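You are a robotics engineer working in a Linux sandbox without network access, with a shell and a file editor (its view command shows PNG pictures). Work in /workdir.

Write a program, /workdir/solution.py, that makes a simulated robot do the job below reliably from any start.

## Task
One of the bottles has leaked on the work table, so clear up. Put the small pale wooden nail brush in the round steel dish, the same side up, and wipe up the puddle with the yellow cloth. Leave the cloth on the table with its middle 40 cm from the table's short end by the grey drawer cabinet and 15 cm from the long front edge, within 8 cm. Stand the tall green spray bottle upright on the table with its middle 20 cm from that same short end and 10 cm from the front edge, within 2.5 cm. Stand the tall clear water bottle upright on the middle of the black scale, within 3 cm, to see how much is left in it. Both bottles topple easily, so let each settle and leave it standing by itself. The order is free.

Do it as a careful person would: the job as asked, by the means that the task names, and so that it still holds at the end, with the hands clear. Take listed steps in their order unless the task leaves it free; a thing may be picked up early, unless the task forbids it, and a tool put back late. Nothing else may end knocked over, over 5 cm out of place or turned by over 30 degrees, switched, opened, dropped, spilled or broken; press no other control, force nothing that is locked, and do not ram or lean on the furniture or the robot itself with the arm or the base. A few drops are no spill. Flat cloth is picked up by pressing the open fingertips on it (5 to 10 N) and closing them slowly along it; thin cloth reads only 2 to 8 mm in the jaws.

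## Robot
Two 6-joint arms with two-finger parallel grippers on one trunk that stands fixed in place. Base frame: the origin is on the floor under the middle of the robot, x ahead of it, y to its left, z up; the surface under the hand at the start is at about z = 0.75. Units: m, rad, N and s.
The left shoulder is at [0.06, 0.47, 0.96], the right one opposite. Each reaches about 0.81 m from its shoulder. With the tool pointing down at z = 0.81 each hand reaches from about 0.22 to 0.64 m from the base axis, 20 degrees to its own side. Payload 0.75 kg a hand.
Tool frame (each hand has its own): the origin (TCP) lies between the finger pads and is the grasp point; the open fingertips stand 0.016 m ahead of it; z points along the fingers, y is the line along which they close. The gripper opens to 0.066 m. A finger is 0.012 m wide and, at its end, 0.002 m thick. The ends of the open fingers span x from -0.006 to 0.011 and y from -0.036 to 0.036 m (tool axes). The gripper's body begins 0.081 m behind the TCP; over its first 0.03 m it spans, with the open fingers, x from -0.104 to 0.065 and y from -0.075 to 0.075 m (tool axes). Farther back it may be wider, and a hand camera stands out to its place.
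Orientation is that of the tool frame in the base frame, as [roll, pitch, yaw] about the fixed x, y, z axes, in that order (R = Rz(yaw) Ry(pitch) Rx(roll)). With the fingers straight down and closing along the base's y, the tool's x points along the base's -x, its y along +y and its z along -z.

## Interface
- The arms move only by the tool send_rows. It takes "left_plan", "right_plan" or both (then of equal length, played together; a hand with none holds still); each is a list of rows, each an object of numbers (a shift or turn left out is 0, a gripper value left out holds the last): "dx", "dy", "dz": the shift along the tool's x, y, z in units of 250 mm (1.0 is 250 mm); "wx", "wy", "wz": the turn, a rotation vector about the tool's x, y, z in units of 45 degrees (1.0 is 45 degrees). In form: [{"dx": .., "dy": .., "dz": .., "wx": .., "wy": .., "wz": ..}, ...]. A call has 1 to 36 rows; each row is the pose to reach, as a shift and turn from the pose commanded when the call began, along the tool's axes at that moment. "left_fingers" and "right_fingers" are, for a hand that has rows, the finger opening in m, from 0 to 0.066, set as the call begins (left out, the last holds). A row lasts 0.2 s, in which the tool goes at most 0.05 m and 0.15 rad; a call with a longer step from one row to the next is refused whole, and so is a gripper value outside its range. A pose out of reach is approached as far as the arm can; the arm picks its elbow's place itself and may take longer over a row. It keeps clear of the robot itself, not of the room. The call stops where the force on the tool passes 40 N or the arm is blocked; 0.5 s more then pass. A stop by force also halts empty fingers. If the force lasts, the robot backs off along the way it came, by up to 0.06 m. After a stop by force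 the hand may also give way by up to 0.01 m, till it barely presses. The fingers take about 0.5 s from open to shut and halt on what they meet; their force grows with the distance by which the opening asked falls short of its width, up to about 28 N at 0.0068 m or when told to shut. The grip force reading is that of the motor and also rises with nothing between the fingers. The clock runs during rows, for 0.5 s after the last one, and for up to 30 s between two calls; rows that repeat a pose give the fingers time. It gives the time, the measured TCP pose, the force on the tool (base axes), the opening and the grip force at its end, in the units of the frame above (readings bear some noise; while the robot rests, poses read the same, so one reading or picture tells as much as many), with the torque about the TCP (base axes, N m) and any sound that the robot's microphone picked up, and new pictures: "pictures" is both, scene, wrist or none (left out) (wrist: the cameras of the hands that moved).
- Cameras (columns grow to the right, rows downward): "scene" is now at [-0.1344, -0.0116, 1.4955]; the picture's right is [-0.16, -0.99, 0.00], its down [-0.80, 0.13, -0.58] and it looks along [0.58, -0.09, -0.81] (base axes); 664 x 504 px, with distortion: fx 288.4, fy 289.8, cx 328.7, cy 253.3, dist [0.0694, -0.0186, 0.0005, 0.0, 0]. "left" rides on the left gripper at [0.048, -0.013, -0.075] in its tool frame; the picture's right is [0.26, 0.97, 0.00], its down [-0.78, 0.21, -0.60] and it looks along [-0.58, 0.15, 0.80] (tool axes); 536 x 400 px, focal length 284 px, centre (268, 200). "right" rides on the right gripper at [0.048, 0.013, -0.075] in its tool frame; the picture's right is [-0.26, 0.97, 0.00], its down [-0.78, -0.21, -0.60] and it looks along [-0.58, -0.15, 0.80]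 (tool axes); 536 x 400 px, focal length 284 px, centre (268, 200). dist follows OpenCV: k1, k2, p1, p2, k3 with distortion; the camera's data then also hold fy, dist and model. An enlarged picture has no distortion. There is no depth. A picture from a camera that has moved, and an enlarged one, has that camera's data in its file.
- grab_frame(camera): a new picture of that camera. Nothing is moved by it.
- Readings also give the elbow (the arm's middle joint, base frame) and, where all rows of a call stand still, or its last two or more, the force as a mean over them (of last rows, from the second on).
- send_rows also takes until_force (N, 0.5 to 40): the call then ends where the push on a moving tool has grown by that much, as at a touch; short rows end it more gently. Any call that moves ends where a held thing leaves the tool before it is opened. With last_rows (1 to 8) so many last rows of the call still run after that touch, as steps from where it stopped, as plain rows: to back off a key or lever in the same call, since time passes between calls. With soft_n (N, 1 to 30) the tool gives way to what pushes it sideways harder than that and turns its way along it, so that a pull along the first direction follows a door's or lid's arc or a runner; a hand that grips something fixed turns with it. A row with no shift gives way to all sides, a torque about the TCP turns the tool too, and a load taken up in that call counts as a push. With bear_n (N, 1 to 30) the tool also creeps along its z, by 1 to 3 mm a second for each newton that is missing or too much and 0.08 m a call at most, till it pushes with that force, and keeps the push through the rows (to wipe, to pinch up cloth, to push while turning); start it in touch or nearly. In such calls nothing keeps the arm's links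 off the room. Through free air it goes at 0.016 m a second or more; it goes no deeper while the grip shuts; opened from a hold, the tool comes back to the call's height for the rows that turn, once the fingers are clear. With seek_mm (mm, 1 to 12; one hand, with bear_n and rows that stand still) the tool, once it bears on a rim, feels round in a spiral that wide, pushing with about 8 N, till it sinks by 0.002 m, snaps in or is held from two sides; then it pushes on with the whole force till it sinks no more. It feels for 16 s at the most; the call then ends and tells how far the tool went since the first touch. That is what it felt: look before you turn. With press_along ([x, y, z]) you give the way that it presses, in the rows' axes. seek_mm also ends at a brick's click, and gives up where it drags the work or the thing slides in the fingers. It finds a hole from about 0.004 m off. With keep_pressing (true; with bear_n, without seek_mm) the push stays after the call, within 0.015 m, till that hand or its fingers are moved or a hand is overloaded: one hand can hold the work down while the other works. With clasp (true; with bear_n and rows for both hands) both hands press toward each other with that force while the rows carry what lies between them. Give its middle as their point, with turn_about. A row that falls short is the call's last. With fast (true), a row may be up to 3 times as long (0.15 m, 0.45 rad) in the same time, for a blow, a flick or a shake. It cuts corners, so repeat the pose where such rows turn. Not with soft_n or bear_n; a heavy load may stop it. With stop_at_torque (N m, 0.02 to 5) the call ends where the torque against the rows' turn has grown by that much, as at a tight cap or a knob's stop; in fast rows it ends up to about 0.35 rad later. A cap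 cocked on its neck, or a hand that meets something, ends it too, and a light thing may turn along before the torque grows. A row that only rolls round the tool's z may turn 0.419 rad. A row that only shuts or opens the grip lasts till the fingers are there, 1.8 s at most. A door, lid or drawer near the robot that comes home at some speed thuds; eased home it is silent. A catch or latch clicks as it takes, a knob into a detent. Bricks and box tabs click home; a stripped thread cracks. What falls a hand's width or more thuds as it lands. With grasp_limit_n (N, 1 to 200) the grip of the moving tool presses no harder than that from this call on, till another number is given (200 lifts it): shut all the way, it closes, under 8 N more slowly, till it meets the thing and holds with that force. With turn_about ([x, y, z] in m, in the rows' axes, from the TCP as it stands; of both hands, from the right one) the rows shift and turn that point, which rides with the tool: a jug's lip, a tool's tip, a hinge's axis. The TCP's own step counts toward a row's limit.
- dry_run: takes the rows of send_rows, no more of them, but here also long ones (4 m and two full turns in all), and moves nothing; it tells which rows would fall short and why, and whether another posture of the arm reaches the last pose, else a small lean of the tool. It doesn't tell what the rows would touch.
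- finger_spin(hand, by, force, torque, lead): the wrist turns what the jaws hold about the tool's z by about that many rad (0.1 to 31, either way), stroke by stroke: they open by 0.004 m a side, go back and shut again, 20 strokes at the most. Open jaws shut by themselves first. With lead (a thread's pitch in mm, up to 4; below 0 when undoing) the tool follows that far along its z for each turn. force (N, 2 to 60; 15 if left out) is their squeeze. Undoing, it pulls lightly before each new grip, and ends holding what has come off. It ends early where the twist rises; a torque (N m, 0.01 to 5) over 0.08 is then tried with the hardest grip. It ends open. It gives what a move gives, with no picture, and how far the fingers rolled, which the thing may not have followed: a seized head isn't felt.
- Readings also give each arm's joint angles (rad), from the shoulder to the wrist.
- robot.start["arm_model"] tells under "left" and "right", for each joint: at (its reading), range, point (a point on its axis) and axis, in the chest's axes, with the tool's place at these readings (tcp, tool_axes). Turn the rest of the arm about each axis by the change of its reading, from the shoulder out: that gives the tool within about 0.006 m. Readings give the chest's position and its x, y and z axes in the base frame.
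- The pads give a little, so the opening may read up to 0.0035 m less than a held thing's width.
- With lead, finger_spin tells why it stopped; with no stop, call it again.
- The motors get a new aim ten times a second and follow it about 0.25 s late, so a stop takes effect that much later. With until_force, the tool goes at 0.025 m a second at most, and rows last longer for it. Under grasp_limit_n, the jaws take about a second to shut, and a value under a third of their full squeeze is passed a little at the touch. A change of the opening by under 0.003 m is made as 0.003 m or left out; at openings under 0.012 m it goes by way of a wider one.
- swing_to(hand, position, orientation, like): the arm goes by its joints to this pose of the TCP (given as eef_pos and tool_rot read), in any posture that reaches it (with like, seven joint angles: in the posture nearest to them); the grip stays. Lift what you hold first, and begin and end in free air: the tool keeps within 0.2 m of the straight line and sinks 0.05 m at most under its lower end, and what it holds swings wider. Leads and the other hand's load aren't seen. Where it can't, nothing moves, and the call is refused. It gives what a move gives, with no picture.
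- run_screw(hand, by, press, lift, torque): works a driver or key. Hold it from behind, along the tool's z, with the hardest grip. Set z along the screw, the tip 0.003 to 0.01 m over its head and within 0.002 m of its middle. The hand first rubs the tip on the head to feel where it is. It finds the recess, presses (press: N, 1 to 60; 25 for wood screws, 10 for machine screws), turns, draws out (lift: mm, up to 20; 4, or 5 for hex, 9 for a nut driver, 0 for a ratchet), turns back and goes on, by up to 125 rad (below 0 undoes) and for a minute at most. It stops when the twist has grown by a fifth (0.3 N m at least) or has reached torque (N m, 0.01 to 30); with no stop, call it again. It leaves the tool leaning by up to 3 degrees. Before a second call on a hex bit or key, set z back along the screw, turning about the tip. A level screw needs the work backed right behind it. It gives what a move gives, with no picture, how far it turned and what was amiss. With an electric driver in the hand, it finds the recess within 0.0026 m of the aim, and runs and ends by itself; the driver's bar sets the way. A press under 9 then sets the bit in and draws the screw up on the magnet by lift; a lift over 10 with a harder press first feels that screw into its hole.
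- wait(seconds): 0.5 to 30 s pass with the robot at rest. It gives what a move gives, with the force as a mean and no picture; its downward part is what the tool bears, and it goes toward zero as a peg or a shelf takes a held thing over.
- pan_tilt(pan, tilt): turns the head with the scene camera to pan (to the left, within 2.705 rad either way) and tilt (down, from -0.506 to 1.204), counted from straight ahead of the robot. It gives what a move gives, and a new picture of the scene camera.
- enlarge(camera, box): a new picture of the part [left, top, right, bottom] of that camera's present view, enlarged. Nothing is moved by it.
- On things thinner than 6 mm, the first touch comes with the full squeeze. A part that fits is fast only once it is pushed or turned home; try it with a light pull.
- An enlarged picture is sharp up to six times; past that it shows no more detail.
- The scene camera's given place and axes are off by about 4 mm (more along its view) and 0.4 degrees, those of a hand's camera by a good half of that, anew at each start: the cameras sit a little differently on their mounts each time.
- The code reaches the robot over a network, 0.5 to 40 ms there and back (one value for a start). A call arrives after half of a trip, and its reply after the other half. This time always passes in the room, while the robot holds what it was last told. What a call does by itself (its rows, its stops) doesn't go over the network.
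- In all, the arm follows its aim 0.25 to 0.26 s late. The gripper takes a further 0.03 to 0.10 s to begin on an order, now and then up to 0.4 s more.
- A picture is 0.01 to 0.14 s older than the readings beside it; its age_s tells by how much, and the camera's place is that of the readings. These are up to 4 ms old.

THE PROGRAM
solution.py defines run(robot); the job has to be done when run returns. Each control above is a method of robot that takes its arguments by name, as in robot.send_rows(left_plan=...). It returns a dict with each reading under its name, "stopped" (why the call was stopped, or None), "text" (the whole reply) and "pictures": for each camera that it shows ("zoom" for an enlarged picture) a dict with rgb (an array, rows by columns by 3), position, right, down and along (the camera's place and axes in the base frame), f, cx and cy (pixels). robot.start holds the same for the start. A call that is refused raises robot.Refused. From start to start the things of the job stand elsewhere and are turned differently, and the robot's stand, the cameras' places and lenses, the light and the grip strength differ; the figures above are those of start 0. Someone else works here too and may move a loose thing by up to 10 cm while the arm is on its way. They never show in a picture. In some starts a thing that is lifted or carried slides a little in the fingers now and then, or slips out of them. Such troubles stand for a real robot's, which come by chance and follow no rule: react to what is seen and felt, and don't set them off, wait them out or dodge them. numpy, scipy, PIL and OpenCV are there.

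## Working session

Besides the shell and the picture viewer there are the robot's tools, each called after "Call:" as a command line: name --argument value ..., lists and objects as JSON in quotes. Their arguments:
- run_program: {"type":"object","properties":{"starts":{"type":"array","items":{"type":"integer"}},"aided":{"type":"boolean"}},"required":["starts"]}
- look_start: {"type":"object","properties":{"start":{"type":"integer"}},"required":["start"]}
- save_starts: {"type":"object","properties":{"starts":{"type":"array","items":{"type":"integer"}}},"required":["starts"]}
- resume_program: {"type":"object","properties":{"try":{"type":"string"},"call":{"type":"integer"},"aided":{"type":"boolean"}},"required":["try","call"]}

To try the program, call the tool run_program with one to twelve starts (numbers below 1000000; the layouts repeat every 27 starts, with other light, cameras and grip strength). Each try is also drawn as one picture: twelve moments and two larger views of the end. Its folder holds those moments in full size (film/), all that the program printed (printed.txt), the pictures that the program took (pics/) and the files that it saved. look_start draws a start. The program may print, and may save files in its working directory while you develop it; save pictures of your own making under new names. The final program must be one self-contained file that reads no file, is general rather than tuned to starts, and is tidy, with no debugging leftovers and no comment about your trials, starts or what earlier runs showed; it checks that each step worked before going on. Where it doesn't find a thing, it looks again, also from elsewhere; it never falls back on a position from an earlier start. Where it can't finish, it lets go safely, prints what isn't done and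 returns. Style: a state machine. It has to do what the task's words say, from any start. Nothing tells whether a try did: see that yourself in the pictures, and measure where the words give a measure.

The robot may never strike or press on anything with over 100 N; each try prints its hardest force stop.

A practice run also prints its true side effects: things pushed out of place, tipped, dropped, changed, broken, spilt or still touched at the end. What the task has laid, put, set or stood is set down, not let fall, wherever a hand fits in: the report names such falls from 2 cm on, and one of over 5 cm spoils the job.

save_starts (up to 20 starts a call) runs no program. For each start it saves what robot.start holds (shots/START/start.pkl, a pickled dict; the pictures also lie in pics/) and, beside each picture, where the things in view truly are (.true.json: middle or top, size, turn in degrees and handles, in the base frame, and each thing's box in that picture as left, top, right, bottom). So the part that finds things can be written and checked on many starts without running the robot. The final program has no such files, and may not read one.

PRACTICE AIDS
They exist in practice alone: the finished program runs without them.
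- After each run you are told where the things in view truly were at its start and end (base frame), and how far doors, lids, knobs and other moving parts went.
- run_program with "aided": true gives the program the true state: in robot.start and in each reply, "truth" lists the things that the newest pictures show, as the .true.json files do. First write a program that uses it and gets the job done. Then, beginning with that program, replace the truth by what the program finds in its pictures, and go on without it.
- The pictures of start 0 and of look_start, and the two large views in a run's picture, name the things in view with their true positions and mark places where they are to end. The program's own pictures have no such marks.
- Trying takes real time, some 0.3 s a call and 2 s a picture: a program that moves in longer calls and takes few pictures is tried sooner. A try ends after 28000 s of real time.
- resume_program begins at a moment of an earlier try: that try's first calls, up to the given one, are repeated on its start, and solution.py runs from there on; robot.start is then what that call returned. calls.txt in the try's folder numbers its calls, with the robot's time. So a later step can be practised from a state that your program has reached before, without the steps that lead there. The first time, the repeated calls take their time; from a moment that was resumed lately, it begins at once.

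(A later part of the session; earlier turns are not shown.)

Call:
run_program --starts '[109,110,111,112,113,114,115,116,125,127,130,132]' --aided true

```text
start 109: the program ran to its end; ended at 52 s after 29 calls; force stops 0; side effects: none; picture: runs/006_start109/film.png
truly, at the start (base frame, m): soot brush middle [0.473, 0.116, 0.767], turned 73.0 degrees; dish top [0.646, 0.428, 0.764], turned 74.0 degrees; yellow wiping cloth middle [0.648, 0.228, 0.751], its own corners [[0.559, 0.321, 0.751], [0.554, 0.144, 0.752], [0.731, 0.137, 0.751], [0.737, 0.314, 0.751]], 100% lying open; work table front strip top [0.4, -0.04, 0.75], turned -90.0 degrees; surface cleaner middle [0.338, -0.052, 0.863], turned 0.0 degrees; water bottle middle [0.44, -0.08, 0.856], turned -90.0 degrees; kitchen scale pan top [0.428, -0.24, 0.768], turned -90.0 degrees; surface cleaner trigger middle [0.307, -0.054, 0.93], turned to -0.0 degrees (shut 0.0, open 20.0); lid middle [0.44, -0.08, 0.96], turned -90.0 degrees; kitchen scale middle [0.41, -0.24, 0.759], turned -90.0 degrees; steel tag middle [0.577, -0.067, 0.755], turned -99.0 degrees; aluminium block middle [0.572, 0.025, 0.76], turned -101.0 degrees; kitchen scale tare button middle [0.324, -0.295, 0.769], slid to -0.0 (shut 0.0, open 0.002); steel tag middle [0.577, -0.133, 0.755], turned -84.0 degrees; steel tag middle [0.577, -0.199, 0.755], turned -73.0 degrees; aluminium block middle [0.584, 0.093, 0.76], turned -63.0 degrees
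truly, at the end (base frame, m): soot brush middle [0.498, 0.169, 0.767], turned 72.0 degrees; dish top [0.646, 0.428, 0.764], turned 74.0 degrees; yellow wiping cloth middle [0.648, 0.228, 0.751], its own corners [[0.559, 0.321, 0.751], [0.554, 0.144, 0.752], [0.731, 0.137, 0.751], [0.737, 0.314, 0.751]], 100% lying open; surface cleaner middle [0.339, -0.049, 0.862], turned 0.0 degrees; water bottle middle [0.44, -0.08, 0.856], turned -90.0 degrees; kitchen scale pan top [0.428, -0.24, 0.768], turned -90.0 degrees; tray side clamp middle [0.441, -0.635, 0.976], slid to 0.0 (shut 0.0, open 0.064); kitchen scale tare button middle [0.324, -0.295, 0.769], slid to -0.0 (shut 0.0, open 0.002); lid middle [0.44, -0.08, 0.96], turned -90.0 degrees; kitchen scale middle [0.41, -0.24, 0.759], turned -90.0 degrees; surface cleaner trigger middle [0.309, -0.049, 0.93], turned to -0.0 degrees (shut 0.0, open 20.0); laptop tray middle [0.482, -0.838, 0.985], turned to -0.0 degrees (shut 0.0, open 40.0)
truly, parts that move: surface cleaner trigger turns from 0 (shut) to 20 (open) degrees: -0 at the start, -0 to -0 on the way, -0 at the end; kitchen scale tare button slides from 0 (shut) to 2 (open) mm: -0 at the start, -0 to -0 on the way, -0 at the end; laptop tray turns from 0 (shut) to 40 (open) degrees: -0 at the start, -0 to -0 on the way, -0 at the end; tray side clamp slides from 0 (shut) to 64 (open) mm: 0 at the start, 0 to 0 on the way, 0 at the end; bath lid turns from 0 (shut) to 100 (open) degrees: -0 at the start, -0 to -0 on the way, -0 at the end; bath start button slides from 0 (shut) to 2 (open) mm: -0 at the start, -0 to -0 on the way, -0 at the end
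ht to [ 0.34  -0.068  1.08 ] err mm [  1.4   2.4 -20. ] deg [-1.58  1.15  0.04] F [-1.7, -1.8, -8.7] gap 0.066 None t 6.2
right to [ 0.33 -0.44  1.12] err mm [ 3.9 -3.2  2.5] deg [ 1.98 -0.63 -0.01] F [9.4, 1.8, 4.0] gap 0.066 None t 9.1
left to [0.32 0.33 1.05] err mm [-3.2  2.5  8.3] deg [-0.17 -1.58  0.08] F [1.4, 1.6, 6.9] gap 0.066 None t 13.7
left to [0.32 0.33 1.05] err mm [-1.2 -0.9 -1.3] deg [ 0.12  0.21 -0.43] F [-3.7, 0.4, 2.5] gap 0.066 None t 14.6
left to [0.451 0.158 1.06 ] err mm [ 3.1  1.3 -3.9] deg [0.29 0.37 0.4 ] F [-19.5, 16.1, -11.5] gap 0.066 None t 16.8
left to [0.479 0.135 0.85 ] err mm [-1.1 -2.1  3.5] deg [-0.03 -0.09 -0.18] F [3.8, -2.3, 6.1] gap 0.066 None t 18.7
left to [0.451 0.158 1.06 ] err mm [  2.4  -3.4 -21.8] deg [ 1.33  1.6  -0.11] F [-1.2, 1.7, -8.6] gap 0.066 None t 20.6
left to [0.526 0.288 1.06 ] err mm [-0.7  1.2  0.5] deg [-0.61  0.69 -0.47] F [18.5, -7.6, 6.6] gap 0.066 None t 23.8
left to [0.61  0.256 0.85 ] err mm [ 2.2 -0.5 18.9] deg [-0.99 -1.45  0.27] F [-21.0, 8.6, 0.7] gap 0.066 None t 25.9
left to [0.526 0.288 1.06 ] err mm [  5.3  -0.4 -19. ] deg [0.73 1.25 0.42] F [0.7, 0.7, -7.7] gap 0.066 None t 28.1
left to [0.559 0.434 1.06 ] err mm [-3.3  0.  15.3] deg [-0.61 -1.62 -0.3 ] F [-24.4, 1.2, -12.0] gap 0.066 None t 29.8
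left to [0.626 0.429 0.87 ] err mm [-2.8  0.1  1.2] deg [-0.47  0.32 -0.12] F [-25.0, 2.3, -1.4] gap 0.066 None t 31.9
left to [0.559 0.434 1.06 ] err mm [  3.3  -1.6 -21.9] deg [ 0.28  1.82 -0.12] F [-1.3, 1.6, -7.1] gap 0.066 None t 33.9
left to [0.283 0.023 1.06 ] err mm [0.2 0.9 6.9] deg [ 0.91 -2.64  0.45] F [-2.0, 18.4, -6.6] gap 0.066 None t 37.6
left to [ 0.319 -0.049  1.03 ] err mm [-1.2 -3.9 -0.3] deg [-0.03 -0.4  -0.45] F [-7.3, 26.3, -8.9] gap 0.066 None t 39.0
left to [0.283 0.023 1.06 ] err mm [  4.4  -1.8 -12.7] deg [1.5  0.68 0.64] F [6.1, -20.5, 4.5] gap 0.066 None t 40.3
left to [0.33 0.44 1.12] err mm [-4.5  6.1  1.8] deg [-2.21 -0.51 -0.33] F [-9.7, -0.7, -9.3] gap 0.066 None t 43.6
right to [ 0.409 -0.112  1.06 ] err mm [-0.3 -1.   3.6] deg [-0.34 -0.35 -0.14] F [-18.6, -19.7, -13.2] gap 0.066 None t 46.4
right to [ 0.426 -0.094  1.03 ] err mm [-1.2 -2.  -0.5] deg [-0.67 -0.03 -0.14] F [-17.8, -19.7, -9.2] gap 0.066 None t 47.5
right to [ 0.409 -0.112  1.06 ] err mm [  3.4   6.2 -17.9] deg [-0.68  1.19  0.26] F [20.5, 22.4, 8.3] gap 0.066 None t 48.7
right to [ 0.33 -0.44  1.12] err mm [-1.1 -4.7  2.1] deg [ 1.7  -0.57 -0.03] F [11.7, 1.9, 6.1] gap 0.066 None t 51.6

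start 110: the program ran to its end; ended at 50 s after 29 calls; force stops 0; side effects: none; picture: runs/006_start110/film.png
truly, at the start (base frame, m): soot brush middle [0.442, 0.144, 0.767], turned 45.0 degrees; dish top [0.613, 0.396, 0.764], turned 34.0 degrees; yellow wiping cloth middle [0.648, 0.178, 0.751], its own corners [[0.559, 0.271, 0.751], [0.554, 0.094, 0.752], [0.731, 0.087, 0.751], [0.737, 0.264, 0.751]], 100% lying open; work table front strip top [0.4, -0.09, 0.75], turned -90.0 degrees; surface cleaner middle [0.44, -0.058, 0.862], turned 0.0 degrees; water bottle middle [0.44, -0.13, 0.856], turned -90.0 degrees; kitchen scale pan top [0.428, -0.29, 0.768], turned -90.0 degrees; lid middle [0.44, -0.13, 0.96], turned -90.0 degrees; surface cleaner trigger middle [0.409, -0.058, 0.93], turned to -0.0 degrees (shut 0.0, open 20.0); kitchen scale middle [0.41, -0.29, 0.759], turned -90.0 degrees; kitchen scale tare button middle [0.324, -0.345, 0.769], slid to -0.0 (shut 0.0, open 0.002); steel tag middle [0.577, -0.117, 0.755], turned -99.0 degrees; steel tag middle [0.577, -0.183, 0.755], turned -84.0 degrees; aluminium block middle [0.572, -0.025, 0.76], turned -101.0 degrees; steel tag middle [0.577, -0.249, 0.755], turned -73.0 degrees; steel parts dish middle [0.613, 0.396, 0.771], turned 34.0 degrees
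truly, at the end (base frame, m): soot brush middle [0.442, 0.144, 0.767], turned 45.0 degrees; dish top [0.613, 0.396, 0.764], turned 34.0 degrees; yellow wiping cloth middle [0.648, 0.178, 0.751], its own corners [[0.559, 0.271, 0.751], [0.554, 0.094, 0.752], [0.731, 0.087, 0.751], [0.737, 0.264, 0.751]], 100% lying open; work table front strip top [0.4, -0.09, 0.75], turned -90.0 degrees; surface cleaner middle [0.44, -0.058, 0.862], turned 0.0 degrees; water bottle middle [0.44, -0.13, 0.856], turned -90.0 degrees; kitchen scale pan top [0.428, -0.29, 0.768], turned -90.0 degrees; tray side clamp middle [0.441, -0.685, 0.976], slid to 0.0 (shut 0.0, open 0.064); kitchen scale tare button middle [0.324, -0.345, 0.769], slid to -0.0 (shut 0.0, open 0.002); lid middle [0.44, -0.13, 0.96], turned -90.0 degrees; kitchen scale middle [0.41, -0.29, 0.759], turned -90.0 degrees; surface cleaner trigger middle [0.409, -0.058, 0.93], turned to -0.0 degrees (shut 0.0, open 20.0)
truly, parts that move: surface cleaner trigger turns from 0 (shut) to 20 (open) degrees: -0 at the start, -0 to -0 on the way, -0 at the end; kitchen scale tare button slides from 0 (shut) to 2 (open) mm: -0 at the start, -0 to -0 on the way, -0 at the end; tray side clamp slides from 0 (shut) to 64 (open) mm: 0 at the start, 0 to 0 on the way, 0 at the end; bath lid turns from 0 (shut) to 100 (open) degrees: -0 at the start, -0 to -0 on the way, -0 at the end; bath start button slides from 0 (shut) to 2 (open) mm: -0 at the start, -0 to -0 on the way, -0 at the end
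0.23  0.02] F [-4.6, -4.2, -8.7] gap 0.0661 None t 5.9
right to [ 0.33 -0.44  1.12] err mm [ 4.7 -1.5 -1.1] deg [ 1.92 -0.29 -0.09] F [13.3, 2.4, 7.1] gap 0.0661 None t 8.6
left to [0.32 0.33 1.05] err mm [-0.5  0.   7.7] deg [-0.63 -1.12  0.26] F [-1.9, 1.0, 3.3] gap 0.0661 None t 13.2
left to [0.32 0.33 1.05] err mm [-0.5 -0.7  0.6] deg [ 0.   -0.09 -0.03] F [0.4, -0.4, 4.9] gap 0.0661 None t 14.2
left to [0.427 0.131 1.06 ] err mm [-1.   0.9 -7.2] deg [ 0.8   0.63 -0.27] F [-17.9, 17.3, -11.1] gap 0.0661 None t 18.9
left to [0.428 0.13  0.85 ] err mm [ 2.7 -3.7  7.2] deg [-0.23 -0.39 -0.1 ] F [2.2, -3.1, 5.5] gap 0.0661 None t 20.9
left to [0.427 0.131 1.06 ] err mm [ -1.1   1.2 -13.4] deg [0.87 0.71 0.07] F [-11.3, 10.2, -9.5] gap 0.0661 None t 22.8
left to [0.511 0.254 1.06 ] err mm [  1.8   0.7 -10.3] deg [-0.21  1.19  0.2 ] F [22.7, -10.7, 7.4] gap 0.0661 None t 25.6
left to [0.61  0.207 0.85 ] err mm [ 1.4 -1.4 19.3] deg [-0.66 -0.89  0.16] F [-25.6, 11.8, -0.5] gap 0.0661 None t 27.7
left to [0.511 0.254 1.06 ] err mm [  3.5  -2.1 -17.3] deg [ 0.38  0.84 -0.1 ] F [18.1, -8.1, 3.7] gap 0.0661 None t 29.9
left to [0.556 0.404 1.06 ] err mm [-4.1  2.2 15.6] deg [-0.67 -1.3  -0.38] F [-24.3, 3.3, -12.8] gap 0.0661 None t 31.6
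left to [0.593 0.399 0.87 ] err mm [2.3 0.5 1.7] deg [-0.11 -0.1   0.14] F [-7.2, 1.9, 2.5] gap 0.0661 None t 33.5
left to [0.556 0.404 1.06 ] err mm [  0.7  -1.2 -19.3] deg [0.16 1.89 0.03] F [-3.1, 0.6, -8.8] gap 0.0661 None t 35.5
no reach left [ 0.42  -0.058]
left to [0.33 0.44 1.12] err mm [-0.7 -0.5  5.8] deg [-0.09 -1.49  0.09] F [12.2, -1.6, 6.5] gap 0.0661 None t 37.6
right to [ 0.389 -0.093  1.06 ] err mm [-1.  -3.9 -0.3] deg [-0.47 -0.4  -0.06] F [-12.0, -16.9, -9.7] gap 0.0661 None t 40.6
right to [ 0.42  -0.058  1.03 ] err mm [-2.4  1.5  0.1] deg [-0.36 -0.4  -0.02] F [-16.4, -21.8, -9.8] gap 0.0661 None t 41.7
right to [ 0.389 -0.093  1.06 ] err mm [  3.3   4.3 -13.4] deg [-1.24  0.8   0.12] F [14.4, 20.5, 8.2] gap 0.0661 None t 42.9
right to [ 0.426 -0.144  1.06 ] err mm [-2.1 -4.4 13.2] deg [ 1.37 -0.81 -0.36] F [-19.4, -16.1, -13.1] gap 0.0661 None t 45.0
right to [ 0.426 -0.144  1.03 ] err mm [ 1.5 -0.3  4.1] deg [ 0.8  -0.09 -0.08] F [4.1, 2.7, 7.5] gap 0.0661 None t 46.1
right to [ 0.426 -0.144  1.06 ] err mm [-0.3 -0.9 -4.9] deg [-0.47  0.5   0.26] F [-17.9, -16.9, -11.9] gap 0.0661 None t 47.1
right to [ 0.33 -0.44  1.12] err mm [ 3.4  3.8 -2. ] deg [0.32 0.   0.09] F [13.0, 1.9, 6.4] gap 0.0661 None t 49.8

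start 111: the program ran to its end; ended at 48 s after 29 calls; force stops 0; side effects: none; picture: runs/006_start111/film.png
truly, at the start (base frame, m): soot brush middle [0.425, 0.109, 0.767], turned 48.0 degrees; dish top [0.64, 0.318, 0.764], turned 3.0 degrees; yellow wiping cloth middle [0.598, 0.128, 0.751], its own corners [[0.509, 0.221, 0.751], [0.504, 0.044, 0.752], [0.681, 0.037, 0.751], [0.687, 0.214, 0.751]], 100% lying open; surface cleaner middle [0.28, -0.148, 0.862], turned 0.0 degrees; water bottle middle [0.39, -0.18, 0.856], turned -90.0 degrees; kitchen scale pan top [0.378, -0.34, 0.768], turned -90.0 degrees; lid middle [0.39, -0.18, 0.96], turned -90.0 degrees; surface cleaner trigger middle [0.25, -0.148, 0.93], turned to -0.0 degrees (shut 0.0, open 20.0); kitchen scale middle [0.36, -0.34, 0.759], turned -90.0 degrees; steel tag middle [0.527, -0.167, 0.755], turned -99.0 degrees; aluminium block middle [0.522, -0.075, 0.76], turned -101.0 degrees; steel tag middle [0.527, -0.233, 0.755], turned -84.0 degrees; kitchen scale tare button middle [0.274, -0.395, 0.769], slid to -0.0 (shut 0.0, open 0.002); steel tag middle [0.527, -0.299, 0.755], turned -73.0 degrees; aluminium block middle [0.534, -0.007, 0.76], turned -63.0 degrees; brass disc middle [0.577, -0.157, 0.755], turned -90.0 degrees
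truly, at the end (base frame, m): soot brush middle [0.425, 0.109, 0.767], turned 48.0 degrees; dish top [0.64, 0.318, 0.764], turned 3.0 degrees; yellow wiping cloth middle [0.598, 0.128, 0.751], its own corners [[0.509, 0.221, 0.751], [0.504, 0.044, 0.752], [0.681, 0.037, 0.751], [0.687, 0.214, 0.751]], 100% lying open; surface cleaner middle [0.28, -0.148, 0.862], turned 0.0 degrees; water bottle middle [0.39, -0.18, 0.856], turned -90.0 degrees; kitchen scale pan top [0.378, -0.34, 0.768], turned -90.0 degrees; lid middle [0.39, -0.18, 0.96], turned -90.0 degrees; tray side clamp middle [0.39, -0.735, 0.976], slid to 0.0 (shut 0.0, open 0.064); surface cleaner trigger middle [0.25, -0.148, 0.93], turned to -0.0 degrees (shut 0.0, open 20.0); kitchen scale tare button middle [0.274, -0.395, 0.769], slid to -0.0 (shut 0.0, open 0.002); kitchen scale middle [0.36, -0.34, 0.759], turned -90.0 degrees; steel tag middle [0.527, -0.299, 0.755], turned -73.0 degrees
truly, parts that move: surface cleaner trigger turns from 0 (shut) to 20 (open) degrees: -0 at the start, -0 to -0 on the way, -0 at the end; kitchen scale tare button slides from 0 (shut) to 2 (open) mm: -0 at the start, -0 to -0 on the way, -0 at the end; tray side clamp slides from 0 (shut) to 64 (open) mm: 0 at the start, 0 to 0 on the way, 0 at the end; bath lid turns from 0 (shut) to 100 (open) degrees: -0 at the start, -0 to -0 on the way, -0 at the end; bath start button slides from 0 (shut) to 2 (open) mm: -0 at the start, -0 to -0 on the way, -0 at the end
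eg [-0.49  0.4  -0.09] F [-4.8, -6.0, -9.5] gap 0.0661 None t 6.5
right to [ 0.33 -0.44  1.12] err mm [ 0.6  1.6 -3.6] deg [ 1.3   0.69 -0.21] F [1.5, 0.9, -7.8] gap 0.0661 None t 9.0
left to [0.32 0.33 1.05] err mm [-3.2  2.8  8.6] deg [-0.4  -1.24  0.26] F [2.8, 0.0, 8.8] gap 0.0661 None t 13.7
left to [0.32 0.33 1.05] err mm [-0.9 -0.5  0.4] deg [ 0.06 -0.09 -0.26] F [0.2, 0.5, 7.1] gap 0.0661 None t 14.6
left to [0.429 0.133 1.06 ] err mm [ 1.9  0.9 -9. ] deg [0.32 0.53 0.41] F [-21.1, 19.4, -13.7] gap 0.0661 None t 16.7
left to [0.438 0.124 0.85 ] err mm [-0.2 -1.4  6. ] deg [-0.05 -0.23 -0.27] F [4.3, -4.0, 5.7] gap 0.0661 None t 18.7
left to [0.429 0.133 1.06 ] err mm [ 1.  -1.4 -6.6] deg [ 0.34  0.2  -0.1 ] F [-22.4, 20.1, -13.4] gap 0.0661 None t 20.6
left to [0.485 0.206 1.06 ] err mm [  0.9  -5.1 -15.4] deg [ 0.7   2.   -0.31] F [23.2, -15.5, 9.2] gap 0.0661 None t 24.2
left to [0.561 0.159 0.85 ] err mm [-0.   2.  17.1] deg [-0.87 -1.21  0.02] F [-22.8, 13.0, -0.1] gap 0.0661 None t 26.3
left to [0.485 0.206 1.06 ] err mm [  3.4  -0.2 -19. ] deg [ 0.94  1.3  -0.06] F [-1.1, 0.5, -10.1] gap 0.0661 None t 28.5
left to [0.544 0.343 1.06 ] err mm [-2.8 -0.9 20.6] deg [-1.31 -1.91 -0.15] F [-28.9, 6.5, -16.3] gap 0.0661 None t 30.2
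left to [0.621 0.323 0.87 ] err mm [-5.1  4.4 -1.5] deg [0.18 0.55 0.44] F [-31.7, 9.0, -1.6] gap 0.0661 None t 32.4
left to [0.544 0.343 1.06 ] err mm [  7.   -2.4 -20.8] deg [ 0.39  1.85 -0.01] F [-2.7, 1.3, -11.0] gap 0.0661 None t 34.3
no reach left [ 0.26  -0.148]
left to [0.33 0.44 1.12] err mm [-4.6  0.3  9.3] deg [-0.5  -2.12 -0.33] F [12.5, -2.8, 8.5] gap 0.0661 None t 36.7
right to [ 0.26  -0.148  1.06 ] err mm [-1.4 -5.4 -0.4] deg [-0.61 -0.63 -0.09] F [-7.1, -13.3, -6.3] gap 0.0661 None t 39.2
right to [ 0.26  -0.148  1.03 ] err mm [1.2 3.6 5.3] deg [ 0.72 -0.69 -0.09] F [0.6, 1.6, 6.0] gap 0.0661 None t 40.3
right to [ 0.26  -0.148  1.06 ] err mm [ 0.  -1.6 -5.7] deg [-0.78  0.29 -0.2 ] F [-7.9, -11.2, -9.5] gap 0.0661 None t 41.3
right to [ 0.376 -0.194  1.06 ] err mm [ 0.4  1.4 -0.8] deg [0.26 0.6  0.09] F [-15.1, -11.2, -10.1] gap 0.0661 None t 43.4
right to [ 0.376 -0.194  1.03 ] err mm [ 2.8  1.  -0.6] deg [ 0.11 -0.06  0.03] F [8.2, 6.0, 7.7] gap 0.0661 None t 44.4
right to [ 0.376 -0.194  1.06 ] err mm [ 0.8  0.1 -8. ] deg [-0.35  0.46  0.21] F [-7.6, -6.8, -9.8] gap 0.0661 None t 45.3
right to [ 0.33 -0.44  1.12] err mm [-0.2  1.   2. ] deg [ 0.61  0.29 -0.04] F [7.9, 2.1, 2.9] gap 0.0661 None t 47.7

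start 112: the program ran to its end; ended at 48 s after 29 calls; force stops 0; side effects: none; picture: runs/006_start112/film.png
truly, at the start (base frame, m): soot brush middle [0.31, 0.183, 0.767], turned -151.0 degrees; dish top [0.499, 0.377, 0.764], turned -155.0 degrees; yellow wiping cloth middle [0.598, 0.178, 0.751], its own corners [[0.509, 0.271, 0.751], [0.504, 0.094, 0.752], [0.681, 0.087, 0.751], [0.687, 0.264, 0.751]], 100% lying open; work table front strip top [0.35, -0.09, 0.75], turned -90.0 degrees; surface cleaner middle [0.42, -0.051, 0.862], turned 0.0 degrees; water bottle middle [0.39, -0.13, 0.856], turned -90.0 degrees; kitchen scale pan top [0.378, -0.29, 0.768], turned -90.0 degrees; lid middle [0.39, -0.13, 0.96], turned -90.0 degrees; surface cleaner trigger middle [0.389, -0.051, 0.93], turned to -0.0 degrees (shut 0.0, open 20.0); aluminium block middle [0.522, -0.025, 0.76], turned -101.0 degrees; steel tag middle [0.527, -0.117, 0.755], turned -99.0 degrees; kitchen scale middle [0.36, -0.29, 0.759], turned -90.0 degrees; steel tag middle [0.527, -0.183, 0.755], turned -84.0 degrees; aluminium block middle [0.534, 0.043, 0.76], turned -63.0 degrees; brass disc middle [0.577, -0.107, 0.755], turned -90.0 degrees; steel tag middle [0.527, -0.249, 0.755], turned -73.0 degrees
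truly, at the end (base frame, m): soot brush middle [0.31, 0.183, 0.767], turned -151.0 degrees; dish top [0.499, 0.377, 0.764], turned -155.0 degrees; yellow wiping cloth middle [0.598, 0.178, 0.751], its own corners [[0.509, 0.271, 0.751], [0.504, 0.094, 0.752], [0.681, 0.087, 0.751], [0.687, 0.264, 0.751]], 100% lying open; work table front strip top [0.35, -0.09, 0.75], turned -90.0 degrees; surface cleaner middle [0.42, -0.051, 0.862], turned 0.0 degrees; water bottle middle [0.39, -0.13, 0.856], turned -90.0 degrees; kitchen scale pan top [0.378, -0.29, 0.768], turned -90.0 degrees; tray side clamp middle [0.391, -0.685, 0.976], slid to 0.0 (shut 0.0, open 0.064); lid middle [0.39, -0.13, 0.96], turned -90.0 degrees; kitchen scale tare button middle [0.274, -0.345, 0.769], slid to -0.0 (shut 0.0, open 0.002); kitchen scale middle [0.36, -0.29, 0.759], turned -90.0 degrees; steel parts dish middle [0.499, 0.377, 0.771], turned -155.0 degrees; surface cleaner trigger middle [0.389, -0.051, 0.93], turned to -0.0 degrees (shut 0.0, open 20.0)
truly, parts that move: surface cleaner trigger turns from 0 (shut) to 20 (open) degrees: -0 at the start, -0 to -0 on the way, -0 at the end; kitchen scale tare button slides from 0 (shut) to 2 (open) mm: -0 at the start, -0 to -0 on the way, -0 at the end; tray side clamp slides from 0 (shut) to 64 (open) mm: 0 at the start, 0 to 0 on the way, 0 at the end; bath lid turns from 0 (shut) to 100 (open) degrees: -0 at the start, -0 to -0 on the way, -0 at the end; bath start button slides from 0 (shut) to 2 (open) mm: -0 at the start, -0 to -0 on the way, -0 at the end
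  0.04] F [-15.0, -18.8, -13.7] gap 0.0659 None t 6.3
right to [ 0.33 -0.44  1.12] err mm [ 4.3  1.7 -5.4] deg [ 0.72  0.8  -0.04] F [12.2, 1.9, 5.1] gap 0.0659 None t 9.1
left to [0.32 0.33 1.05] err mm [-3.4  1.4 10.3] deg [-0.29 -1.58 -0.03] F [-1.2, -0.1, 5.4] gap 0.0659 None t 13.6
left to [0.32 0.33 1.05] err mm [-1.2 -1.  -0.4] deg [-0.17 -0.09 -0.03] F [0.7, -0.8, 8.1] gap 0.0659 None t 14.6
left to [0.293 0.173 1.06 ] err mm [-0.4  1.6 -5.9] deg [ 0.53  0.29 -0.26] F [-10.6, 14.1, -8.8] gap 0.0659 None t 18.5
left to [0.293 0.173 0.85 ] err mm [ 1.7 -2.5  3.5] deg [-0.43 -0.24 -0.09] F [1.3, -1.2, 5.8] gap 0.0659 None t 20.4
left to [0.293 0.173 1.06 ] err mm [  1.9  -1.6 -18.3] deg [ 2.09  1.62 -0.1 ] F [-0.4, 1.1, -10.4] gap 0.0659 None t 22.3
left to [0.503 0.238 1.06 ] err mm [-4.8  2.5 17.2] deg [-1.55 -0.99  0.2 ] F [-25.6, 12.9, -16.1] gap 0.0659 None t 24.7
left to [0.56  0.208 0.85 ] err mm [ 2.8  0.6 -0.9] deg [-0.15  0.4   0.1 ] F [-27.0, 14.1, -0.4] gap 0.0659 None t 26.8
left to [0.503 0.238 1.06 ] err mm [  1.6  -3.  -22.5] deg [0.82 1.71 0.1 ] F [-1.6, 1.0, -10.4] gap 0.0659 None t 28.9
left to [0.479 0.381 1.06 ] err mm [-1.1  0.4  6. ] deg [-0.88 -0.4  -0.22] F [22.9, -5.0, 10.2] gap 0.0659 None t 30.6
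left to [0.479 0.381 0.87 ] err mm [ 4.2 -0.4 16.5] deg [-0.48 -2.42 -0.22] F [4.6, 0.3, 7.2] gap 0.0659 None t 32.6
left to [0.479 0.381 1.06 ] err mm [  4.7   0.4 -19.8] deg [0.61 2.45 0.18] F [-3.6, 0.0, -10.0] gap 0.0659 None t 34.3
no reach left [ 0.4   -0.051]
left to [0.33 0.44 1.12] err mm [ 0.5 -0.3  6.3] deg [-0.38 -1.2  -0.32] F [14.0, -3.5, 7.7] gap 0.0659 None t 36.2
right to [ 0.375 -0.082  1.06 ] err mm [-2.6 -3.2  0.9] deg [-0.71 -0.69 -0.02] F [-13.7, -19.4, -11.8] gap 0.0659 None t 39.2
right to [ 0.4   -0.051  1.03 ] err mm [-1.1  1.7  1.2] deg [-0.09 -0.23 -0.05] F [-18.1, -23.2, -11.4] gap 0.0659 None t 40.3
right to [ 0.375 -0.082  1.06 ] err mm [  1.9   3.4 -17.8] deg [-1.68  1.31  0.26] F [17.2, 24.5, 8.8] gap 0.0659 None t 41.4
right to [ 0.376 -0.144  1.06 ] err mm [ 3.3 -1.1  1.1] deg [ 0.92 -0.37 -0.25] F [14.8, 16.7, 4.9] gap 0.0659 None t 43.6
right to [ 0.376 -0.144  1.03 ] err mm [-0.3 -2.  -0.4] deg [-0.14  0.43 -0.14] F [17.1, 14.9, 5.4] gap 0.0659 None t 44.5
right to [ 0.376 -0.144  1.06 ] err mm [-1.8 -2.   2.8] deg [ 0.02  0.02 -0.14] F [-2.4, -2.9, -8.7] gap 0.0659 None t 45.5
right to [ 0.33 -0.44  1.12] err mm [ 4.7 -1.  -0.4] deg [ 1.41 -0.28  0.5 ] F [12.7, 2.2, 4.8] gap 0.0659 None t 48.0

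start 113: the program ran to its end; ended at 49 s after 29 calls; force stops 0; side effects: none; picture: runs/006_start113/film.png
truly, at the start (base frame, m): soot brush middle [0.45, 0.133, 0.767], turned 112.0 degrees; dish top [0.553, 0.432, 0.764], turned 142.0 degrees; yellow wiping cloth middle [0.648, 0.228, 0.751], its own corners [[0.559, 0.321, 0.751], [0.554, 0.144, 0.752], [0.731, 0.137, 0.751], [0.737, 0.314, 0.751]], 100% lying open; work table front strip top [0.4, -0.04, 0.75], turned -90.0 degrees; surface cleaner middle [0.331, 0.01, 0.862], turned 0.0 degrees; water bottle middle [0.44, -0.08, 0.856], turned -90.0 degrees; kitchen scale pan top [0.428, -0.24, 0.768], turned -90.0 degrees; surface cleaner trigger middle [0.3, 0.01, 0.93], turned to -0.0 degrees (shut 0.0, open 20.0); lid middle [0.44, -0.08, 0.96], turned -90.0 degrees; kitchen scale middle [0.41, -0.24, 0.759], turned -90.0 degrees; kitchen scale tare button middle [0.324, -0.295, 0.769], slid to -0.0 (shut 0.0, open 0.002); aluminium block middle [0.572, 0.025, 0.76], turned -101.0 degrees; steel tag middle [0.577, -0.067, 0.755], turned -99.0 degrees; steel tag middle [0.577, -0.133, 0.755], turned -84.0 degrees; aluminium block middle [0.584, 0.093, 0.76], turned -63.0 degrees; steel tag middle [0.577, -0.199, 0.755], turned -73.0 degrees
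truly, at the end (base frame, m): soot brush middle [0.45, 0.133, 0.767], turned 112.0 degrees; dish top [0.553, 0.432, 0.764], turned 142.0 degrees; yellow wiping cloth middle [0.648, 0.228, 0.751], its own corners [[0.559, 0.321, 0.751], [0.554, 0.144, 0.752], [0.731, 0.137, 0.751], [0.737, 0.314, 0.751]], 100% lying open; work table front strip top [0.4, -0.04, 0.75], turned -90.0 degrees; surface cleaner middle [0.331, 0.01, 0.862], turned 0.0 degrees; water bottle middle [0.44, -0.08, 0.856], turned -90.0 degrees; kitchen scale pan top [0.428, -0.24, 0.768], turned -90.0 degrees; tray side clamp middle [0.441, -0.635, 0.976], slid to 0.0 (shut 0.0, open 0.064); kitchen scale tare button middle [0.324, -0.295, 0.769], slid to -0.0 (shut 0.0, open 0.002); lid middle [0.44, -0.08, 0.96], turned -90.0 degrees; steel parts dish middle [0.553, 0.432, 0.771], turned 142.0 degrees; kitchen scale middle [0.41, -0.24, 0.759], turned -90.0 degrees; laptop tray middle [0.482, -0.838, 0.985], turned to -0.0 degrees (shut 0.0, open 40.0)
truly, parts that move: surface cleaner trigger turns from 0 (shut) to 20 (open) degrees: -0 at the start, -0 to -0 on the way, -0 at the end; kitchen scale tare button slides from 0 (shut) to 2 (open) mm: -0 at the start, -0 to -0 on the way, -0 at the end; tray side clamp slides from 0 (shut) to 64 (open) mm: 0 at the start, 0 to 0 on the way, 0 at the end; laptop tray turns from 0 (shut) to 40 (open) degrees: -0 at the start, -0 to -0 on the way, -0 at the end; bath lid turns from 0 (shut) to 100 (open) degrees: -0 at the start, -0 to -0 on the way, -0 at the end; bath start button slides from 0 (shut) to 2 (open) mm: -0 at the start, -0 to -0 on the way, -0 at the end
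1 -0.033  1.08 ] err mm [  1.1   0.3 -13.9] deg [-1.41  0.63 -0.03] F [-0.7, -1.9, -10.1] gap 0.066 None t 6.2
right to [ 0.33 -0.44  1.12] err mm [ 0.1 -5.2 -2.4] deg [ 2.33  0.63 -0.04] F [2.5, 1.1, -6.6] gap 0.066 None t 9.3
left to [0.32 0.33 1.05] err mm [-0.2  0.7 11. ] deg [-0.28 -1.52  0.37] F [0.6, 0.4, 6.8] gap 0.066 None t 13.8
left to [0.32 0.33 1.05] err mm [-1.2 -0.3  1.2] deg [-0.06 -0.02 -0.38] F [0.7, -1.3, 7.4] gap 0.066 None t 14.7
left to [0.443 0.152 1.06 ] err mm [-0.3  1.7 -6.9] deg [ 0.45  0.41 -0.04] F [-21.6, 17.8, -12.0] gap 0.066 None t 16.8
left to [0.443 0.152 0.85 ] err mm [ 3.8 -2.8  4.1] deg [-0.13 -0.15 -0.1 ] F [2.9, -2.7, 5.5] gap 0.066 None t 18.7
left to [0.443 0.152 1.06 ] err mm [ -1.4   0.7 -14.8] deg [ 0.89  1.01 -0.09] F [-11.5, 11.0, -10.0] gap 0.066 None t 20.6
left to [0.526 0.288 1.06 ] err mm [ 1.7 -2.5 -7.8] deg [-0.19  1.13 -0.04] F [21.3, -8.6, 6.6] gap 0.066 None t 22.8
left to [0.61  0.256 0.85 ] err mm [ 2.  -1.  18.3] deg [-0.7  -1.01  0.12] F [-25.6, 9.8, -0.4] gap 0.066 None t 24.9
left to [0.526 0.288 1.06 ] err mm [  1.4  -0.4 -19.9] deg [0.54 1.39 0.05] F [-0.7, 1.6, -8.5] gap 0.066 None t 27.0
left to [0.533 0.434 1.06 ] err mm [-3.  -0.5 11.4] deg [-0.59 -1.28 -0.1 ] F [-15.6, 0.9, -11.4] gap 0.066 None t 28.7
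left to [0.533 0.434 0.87 ] err mm [ 2.6  1.6 13.2] deg [-0.18 -1.19 -0.04] F [4.2, 0.3, 6.5] gap 0.066 None t 30.6
left to [0.533 0.434 1.06 ] err mm [  2.2   0.4 -15.8] deg [0.13 1.48 0.25] F [-12.9, 1.8, -9.5] gap 0.066 None t 32.5
left to [0.299 0.031 1.06 ] err mm [-1.9  0.   4.9] deg [ 0.49 -1.32 -0.09] F [-13.1, 25.9, -14.3] gap 0.066 None t 36.1
left to [0.311 0.01  1.03 ] err mm [-0.3  0.  -1.1] deg [ 0.49 -0.11  0.03] F [-14.5, 25.3, -10.5] gap 0.066 None t 37.2
left to [0.299 0.031 1.06 ] err mm [  2.8  -5.7 -17.1] deg [ 1.01  0.69 -0.04] F [14.6, -28.3, 9.7] gap 0.066 None t 38.3
left to [0.33 0.44 1.12] err mm [-2.6  7.2 -2.4] deg [-1.93  0.91  0.22] F [2.5, -0.8, -6.7] gap 0.066 None t 41.6
right to [ 0.409 -0.112  1.06 ] err mm [-2.6 -0.5 -0.2] deg [-0.54 -0.56 -0.37] F [-18.4, -20.7, -12.6] gap 0.066 None t 44.3
right to [ 0.426 -0.094  1.03 ] err mm [-1.5  1.4 -0.2] deg [-0.15  0.01  0.49] F [-20.2, -21.6, -9.4] gap 0.066 None t 45.4
right to [ 0.409 -0.112  1.06 ] err mm [  5.7   4.5 -17.1] deg [-0.8   0.9   0.15] F [21.5, 23.1, 7.8] gap 0.066 None t 46.6
right to [ 0.33 -0.44  1.12] err mm [-2.2 -3.5  4.8] deg [ 1.41 -0.4  -0.2 ] F [13.1, 3.2, 6.1] gap 0.066 None t 49.5

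start 114: the program ran to its end; ended at 52 s after 29 calls; force stops 0; side effects: none; picture: runs/006_start114/film.png
truly, at the start (base frame, m): soot brush middle [0.3, 0.287, 0.767], turned -143.0 degrees; dish top [0.507, 0.452, 0.764], turned -76.0 degrees; yellow wiping cloth middle [0.598, 0.228, 0.751], its own corners [[0.509, 0.321, 0.751], [0.504, 0.144, 0.752], [0.681, 0.137, 0.751], [0.687, 0.314, 0.751]], 100% lying open; work table front strip top [0.35, -0.04, 0.75], turned -90.0 degrees; surface cleaner middle [0.428, 0.091, 0.862], turned 0.0 degrees; water bottle middle [0.39, -0.08, 0.856], turned -90.0 degrees; kitchen scale pan top [0.378, -0.24, 0.768], turned -90.0 degrees; lid middle [0.39, -0.08, 0.96], turned -90.0 degrees; surface cleaner trigger middle [0.397, 0.091, 0.93], turned to -0.0 degrees (shut 0.0, open 20.0); aluminium block middle [0.522, 0.025, 0.76], turned -101.0 degrees; steel tag middle [0.527, -0.067, 0.755], turned -99.0 degrees; aluminium block middle [0.534, 0.093, 0.76], turned -63.0 degrees; steel tag middle [0.527, -0.133, 0.755], turned -84.0 degrees; kitchen scale middle [0.36, -0.24, 0.759], turned -90.0 degrees; brass disc middle [0.577, -0.057, 0.755], turned -90.0 degrees; steel parts dish middle [0.507, 0.452, 0.771], turned -76.0 degrees
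truly, at the end (base frame, m): soot brush middle [0.3, 0.287, 0.767], turned -143.0 degrees; dish top [0.507, 0.452, 0.764], turned -76.0 degrees; yellow wiping cloth middle [0.598, 0.228, 0.751], its own corners [[0.509, 0.321, 0.751], [0.504, 0.144, 0.752], [0.681, 0.137, 0.751], [0.687, 0.314, 0.751]], 100% lying open; work table front strip top [0.35, -0.04, 0.75], turned -90.0 degrees; surface cleaner middle [0.428, 0.091, 0.862], turned 0.0 degrees; water bottle middle [0.39, -0.08, 0.856], turned -90.0 degrees; kitchen scale pan top [0.378, -0.24, 0.768], turned -90.0 degrees; tray side clamp middle [0.39, -0.635, 0.976], slid to 0.0 (shut 0.0, open 0.064); kitchen scale tare button middle [0.274, -0.295, 0.769], slid to -0.0 (shut 0.0, open 0.002); lid middle [0.39, -0.08, 0.96], turned -90.0 degrees; steel parts dish middle [0.507, 0.452, 0.771], turned -76.0 degrees; kitchen scale middle [0.36, -0.24, 0.759], turned -90.0 degrees; surface cleaner trigger middle [0.397, 0.091, 0.93], turned to -0.0 degrees (shut 0.0, open 20.0); laptop tray middle [0.432, -0.838, 0.985], turned to -0.0 degrees (shut 0.0, open 40.0)
truly, parts that move: surface cleaner trigger turns from 0 (shut) to 20 (open) degrees: -0 at the start, -0 to -0 on the way, -0 at the end; kitchen scale tare button slides from 0 (shut) to 2 (open) mm: -0 at the start, -0 to -0 on the way, -0 at the end; tray side clamp slides from 0 (shut) to 64 (open) mm: 0 at the start, 0 to 0 on the way, 0 at the end; laptop tray turns from 0 (shut) to 40 (open) degrees: -0 at the start, -0 to -0 on the way, -0 at the end; bath lid turns from 0 (shut) to 100 (open) degrees: -0 at the start, -0 to -0 on the way, -0 at the end; bath start button slides from 0 (shut) to 2 (open) mm: -0 at the start, -0 to -0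 on the way, -0 at the end
.324 -0.057  1.08 ] err mm [ 4.1  5.6 -9.8] deg [-0.49  0.34  0.21] F [18.1, 27.4, 12.6] gap 0.0661 None t 6.2
right to [ 0.33 -0.44  1.12] err mm [-2.8 -4.5  1.1] deg [ 1.58 -0.24 -0.43] F [13.4, 2.2, 6.6] gap 0.0661 None t 9.4
left to [0.32 0.33 1.05] err mm [-2.8  2.3  7.4] deg [-0.29 -1.01  0.03] F [-0.3, 1.1, 5.2] gap 0.0661 None t 14.0
left to [0.32 0.33 1.05] err mm [-0.1  0.2 -0.3] deg [-0.   -0.09 -0.26] F [-0.6, 0.8, 3.3] gap 0.0661 None t 14.9
left to [0.284 0.275 1.06 ] err mm [-1.5  0.7 -4.7] deg [ 0.33  0.39 -0.3 ] F [-8.6, 8.9, -9.4] gap 0.0661 None t 19.3
left to [0.284 0.275 0.85 ] err mm [ 2.2 -2.7  5.6] deg [-0.38 -0.5   0.1 ] F [3.9, -1.0, 7.6] gap 0.0661 None t 21.2
left to [0.284 0.275 1.06 ] err mm [  0.9   0.7 -13.4] deg [1.43 1.58 0.15] F [-1.7, 0.2, -9.9] gap 0.0661 None t 23.2
left to [0.52  0.273 1.06 ] err mm [-1.  -1.5 11.6] deg [-0.88 -0.48 -0.11] F [-26.9, 11.9, -16.2] gap 0.0661 None t 25.9
left to [0.56  0.256 0.85 ] err mm [0.  0.2 1. ] deg [-0.02  0.45  0.01] F [-17.5, 6.3, 1.1] gap 0.0661 None t 28.1
left to [0.52  0.273 1.06 ] err mm [  2.1  -0.6 -20.9] deg [ 0.89  1.48 -0.05] F [-3.7, 2.1, -10.9] gap 0.0661 None t 30.3
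left to [0.487 0.453 1.06 ] err mm [-0.4 -0.1  5.9] deg [-1.09 -0.59 -0.03] F [21.5, -0.7, 8.9] gap 0.0661 None t 32.2
left to [0.487 0.453 0.87 ] err mm [ 3.2  1.7 14. ] deg [-0.41 -2.11 -0.08] F [4.9, -0.2, 6.8] gap 0.0661 None t 34.2
left to [0.487 0.453 1.06 ] err mm [  1.4  -1.2 -15.9] deg [0.28 2.   0.09] F [-5.4, 0.3, -10.1] gap 0.0661 None t 36.1
left to [0.398 0.102 1.06 ] err mm [-2.  -0.8  6.7] deg [ 0.49 -1.49 -0.08] F [-19.3, 22.0, -15.0] gap 0.0661 None t 39.0
left to [0.408 0.091 1.03 ] err mm [ 0.5 -1.8  4.7] deg [-0.2  -0.57  0.2 ] F [-1.1, 1.1, 4.9] gap 0.0661 None t 40.2
left to [0.398 0.102 1.06 ] err mm [  4.   -2.8 -19.7] deg [1.23 1.09 0.37] F [21.3, -23.9, 7.7] gap 0.0661 None t 41.2
left to [0.33 0.44 1.12] err mm [2.7 5.7 4.5] deg [-1.7  -0.52  0.03] F [12.1, -0.1, 5.3] gap 0.0661 None t 44.1
right to [ 0.376 -0.094  1.06 ] err mm [-1.4 -1.9  1.4] deg [-0.51 -0.35 -0.42] F [-17.0, -19.7, -12.5] gap 0.0661 None t 47.1
right to [ 0.376 -0.094  1.03 ] err mm [ 1.5  2.8 -5.2] deg [-0.8   0.08  0.38] F [10.2, 13.6, 7.5] gap 0.0661 None t 48.1
right to [ 0.376 -0.094  1.06 ] err mm [-1.9  0.1 -1.6] deg [-0.1   0.22  0.38] F [-8.4, -10.4, -8.3] gap 0.0661 None t 49.2
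right to [ 0.33 -0.44  1.12] err mm [ 1.7 -2.7 -3.9] deg [ 1.41 -0.12 -0.2 ] F [14.1, 1.9, 7.1] gap 0.0661 None t 52.2

start 115: the program ran to its end; ended at 47 s after 29 calls; force stops 0; side effects: none; picture: runs/006_start115/film.png
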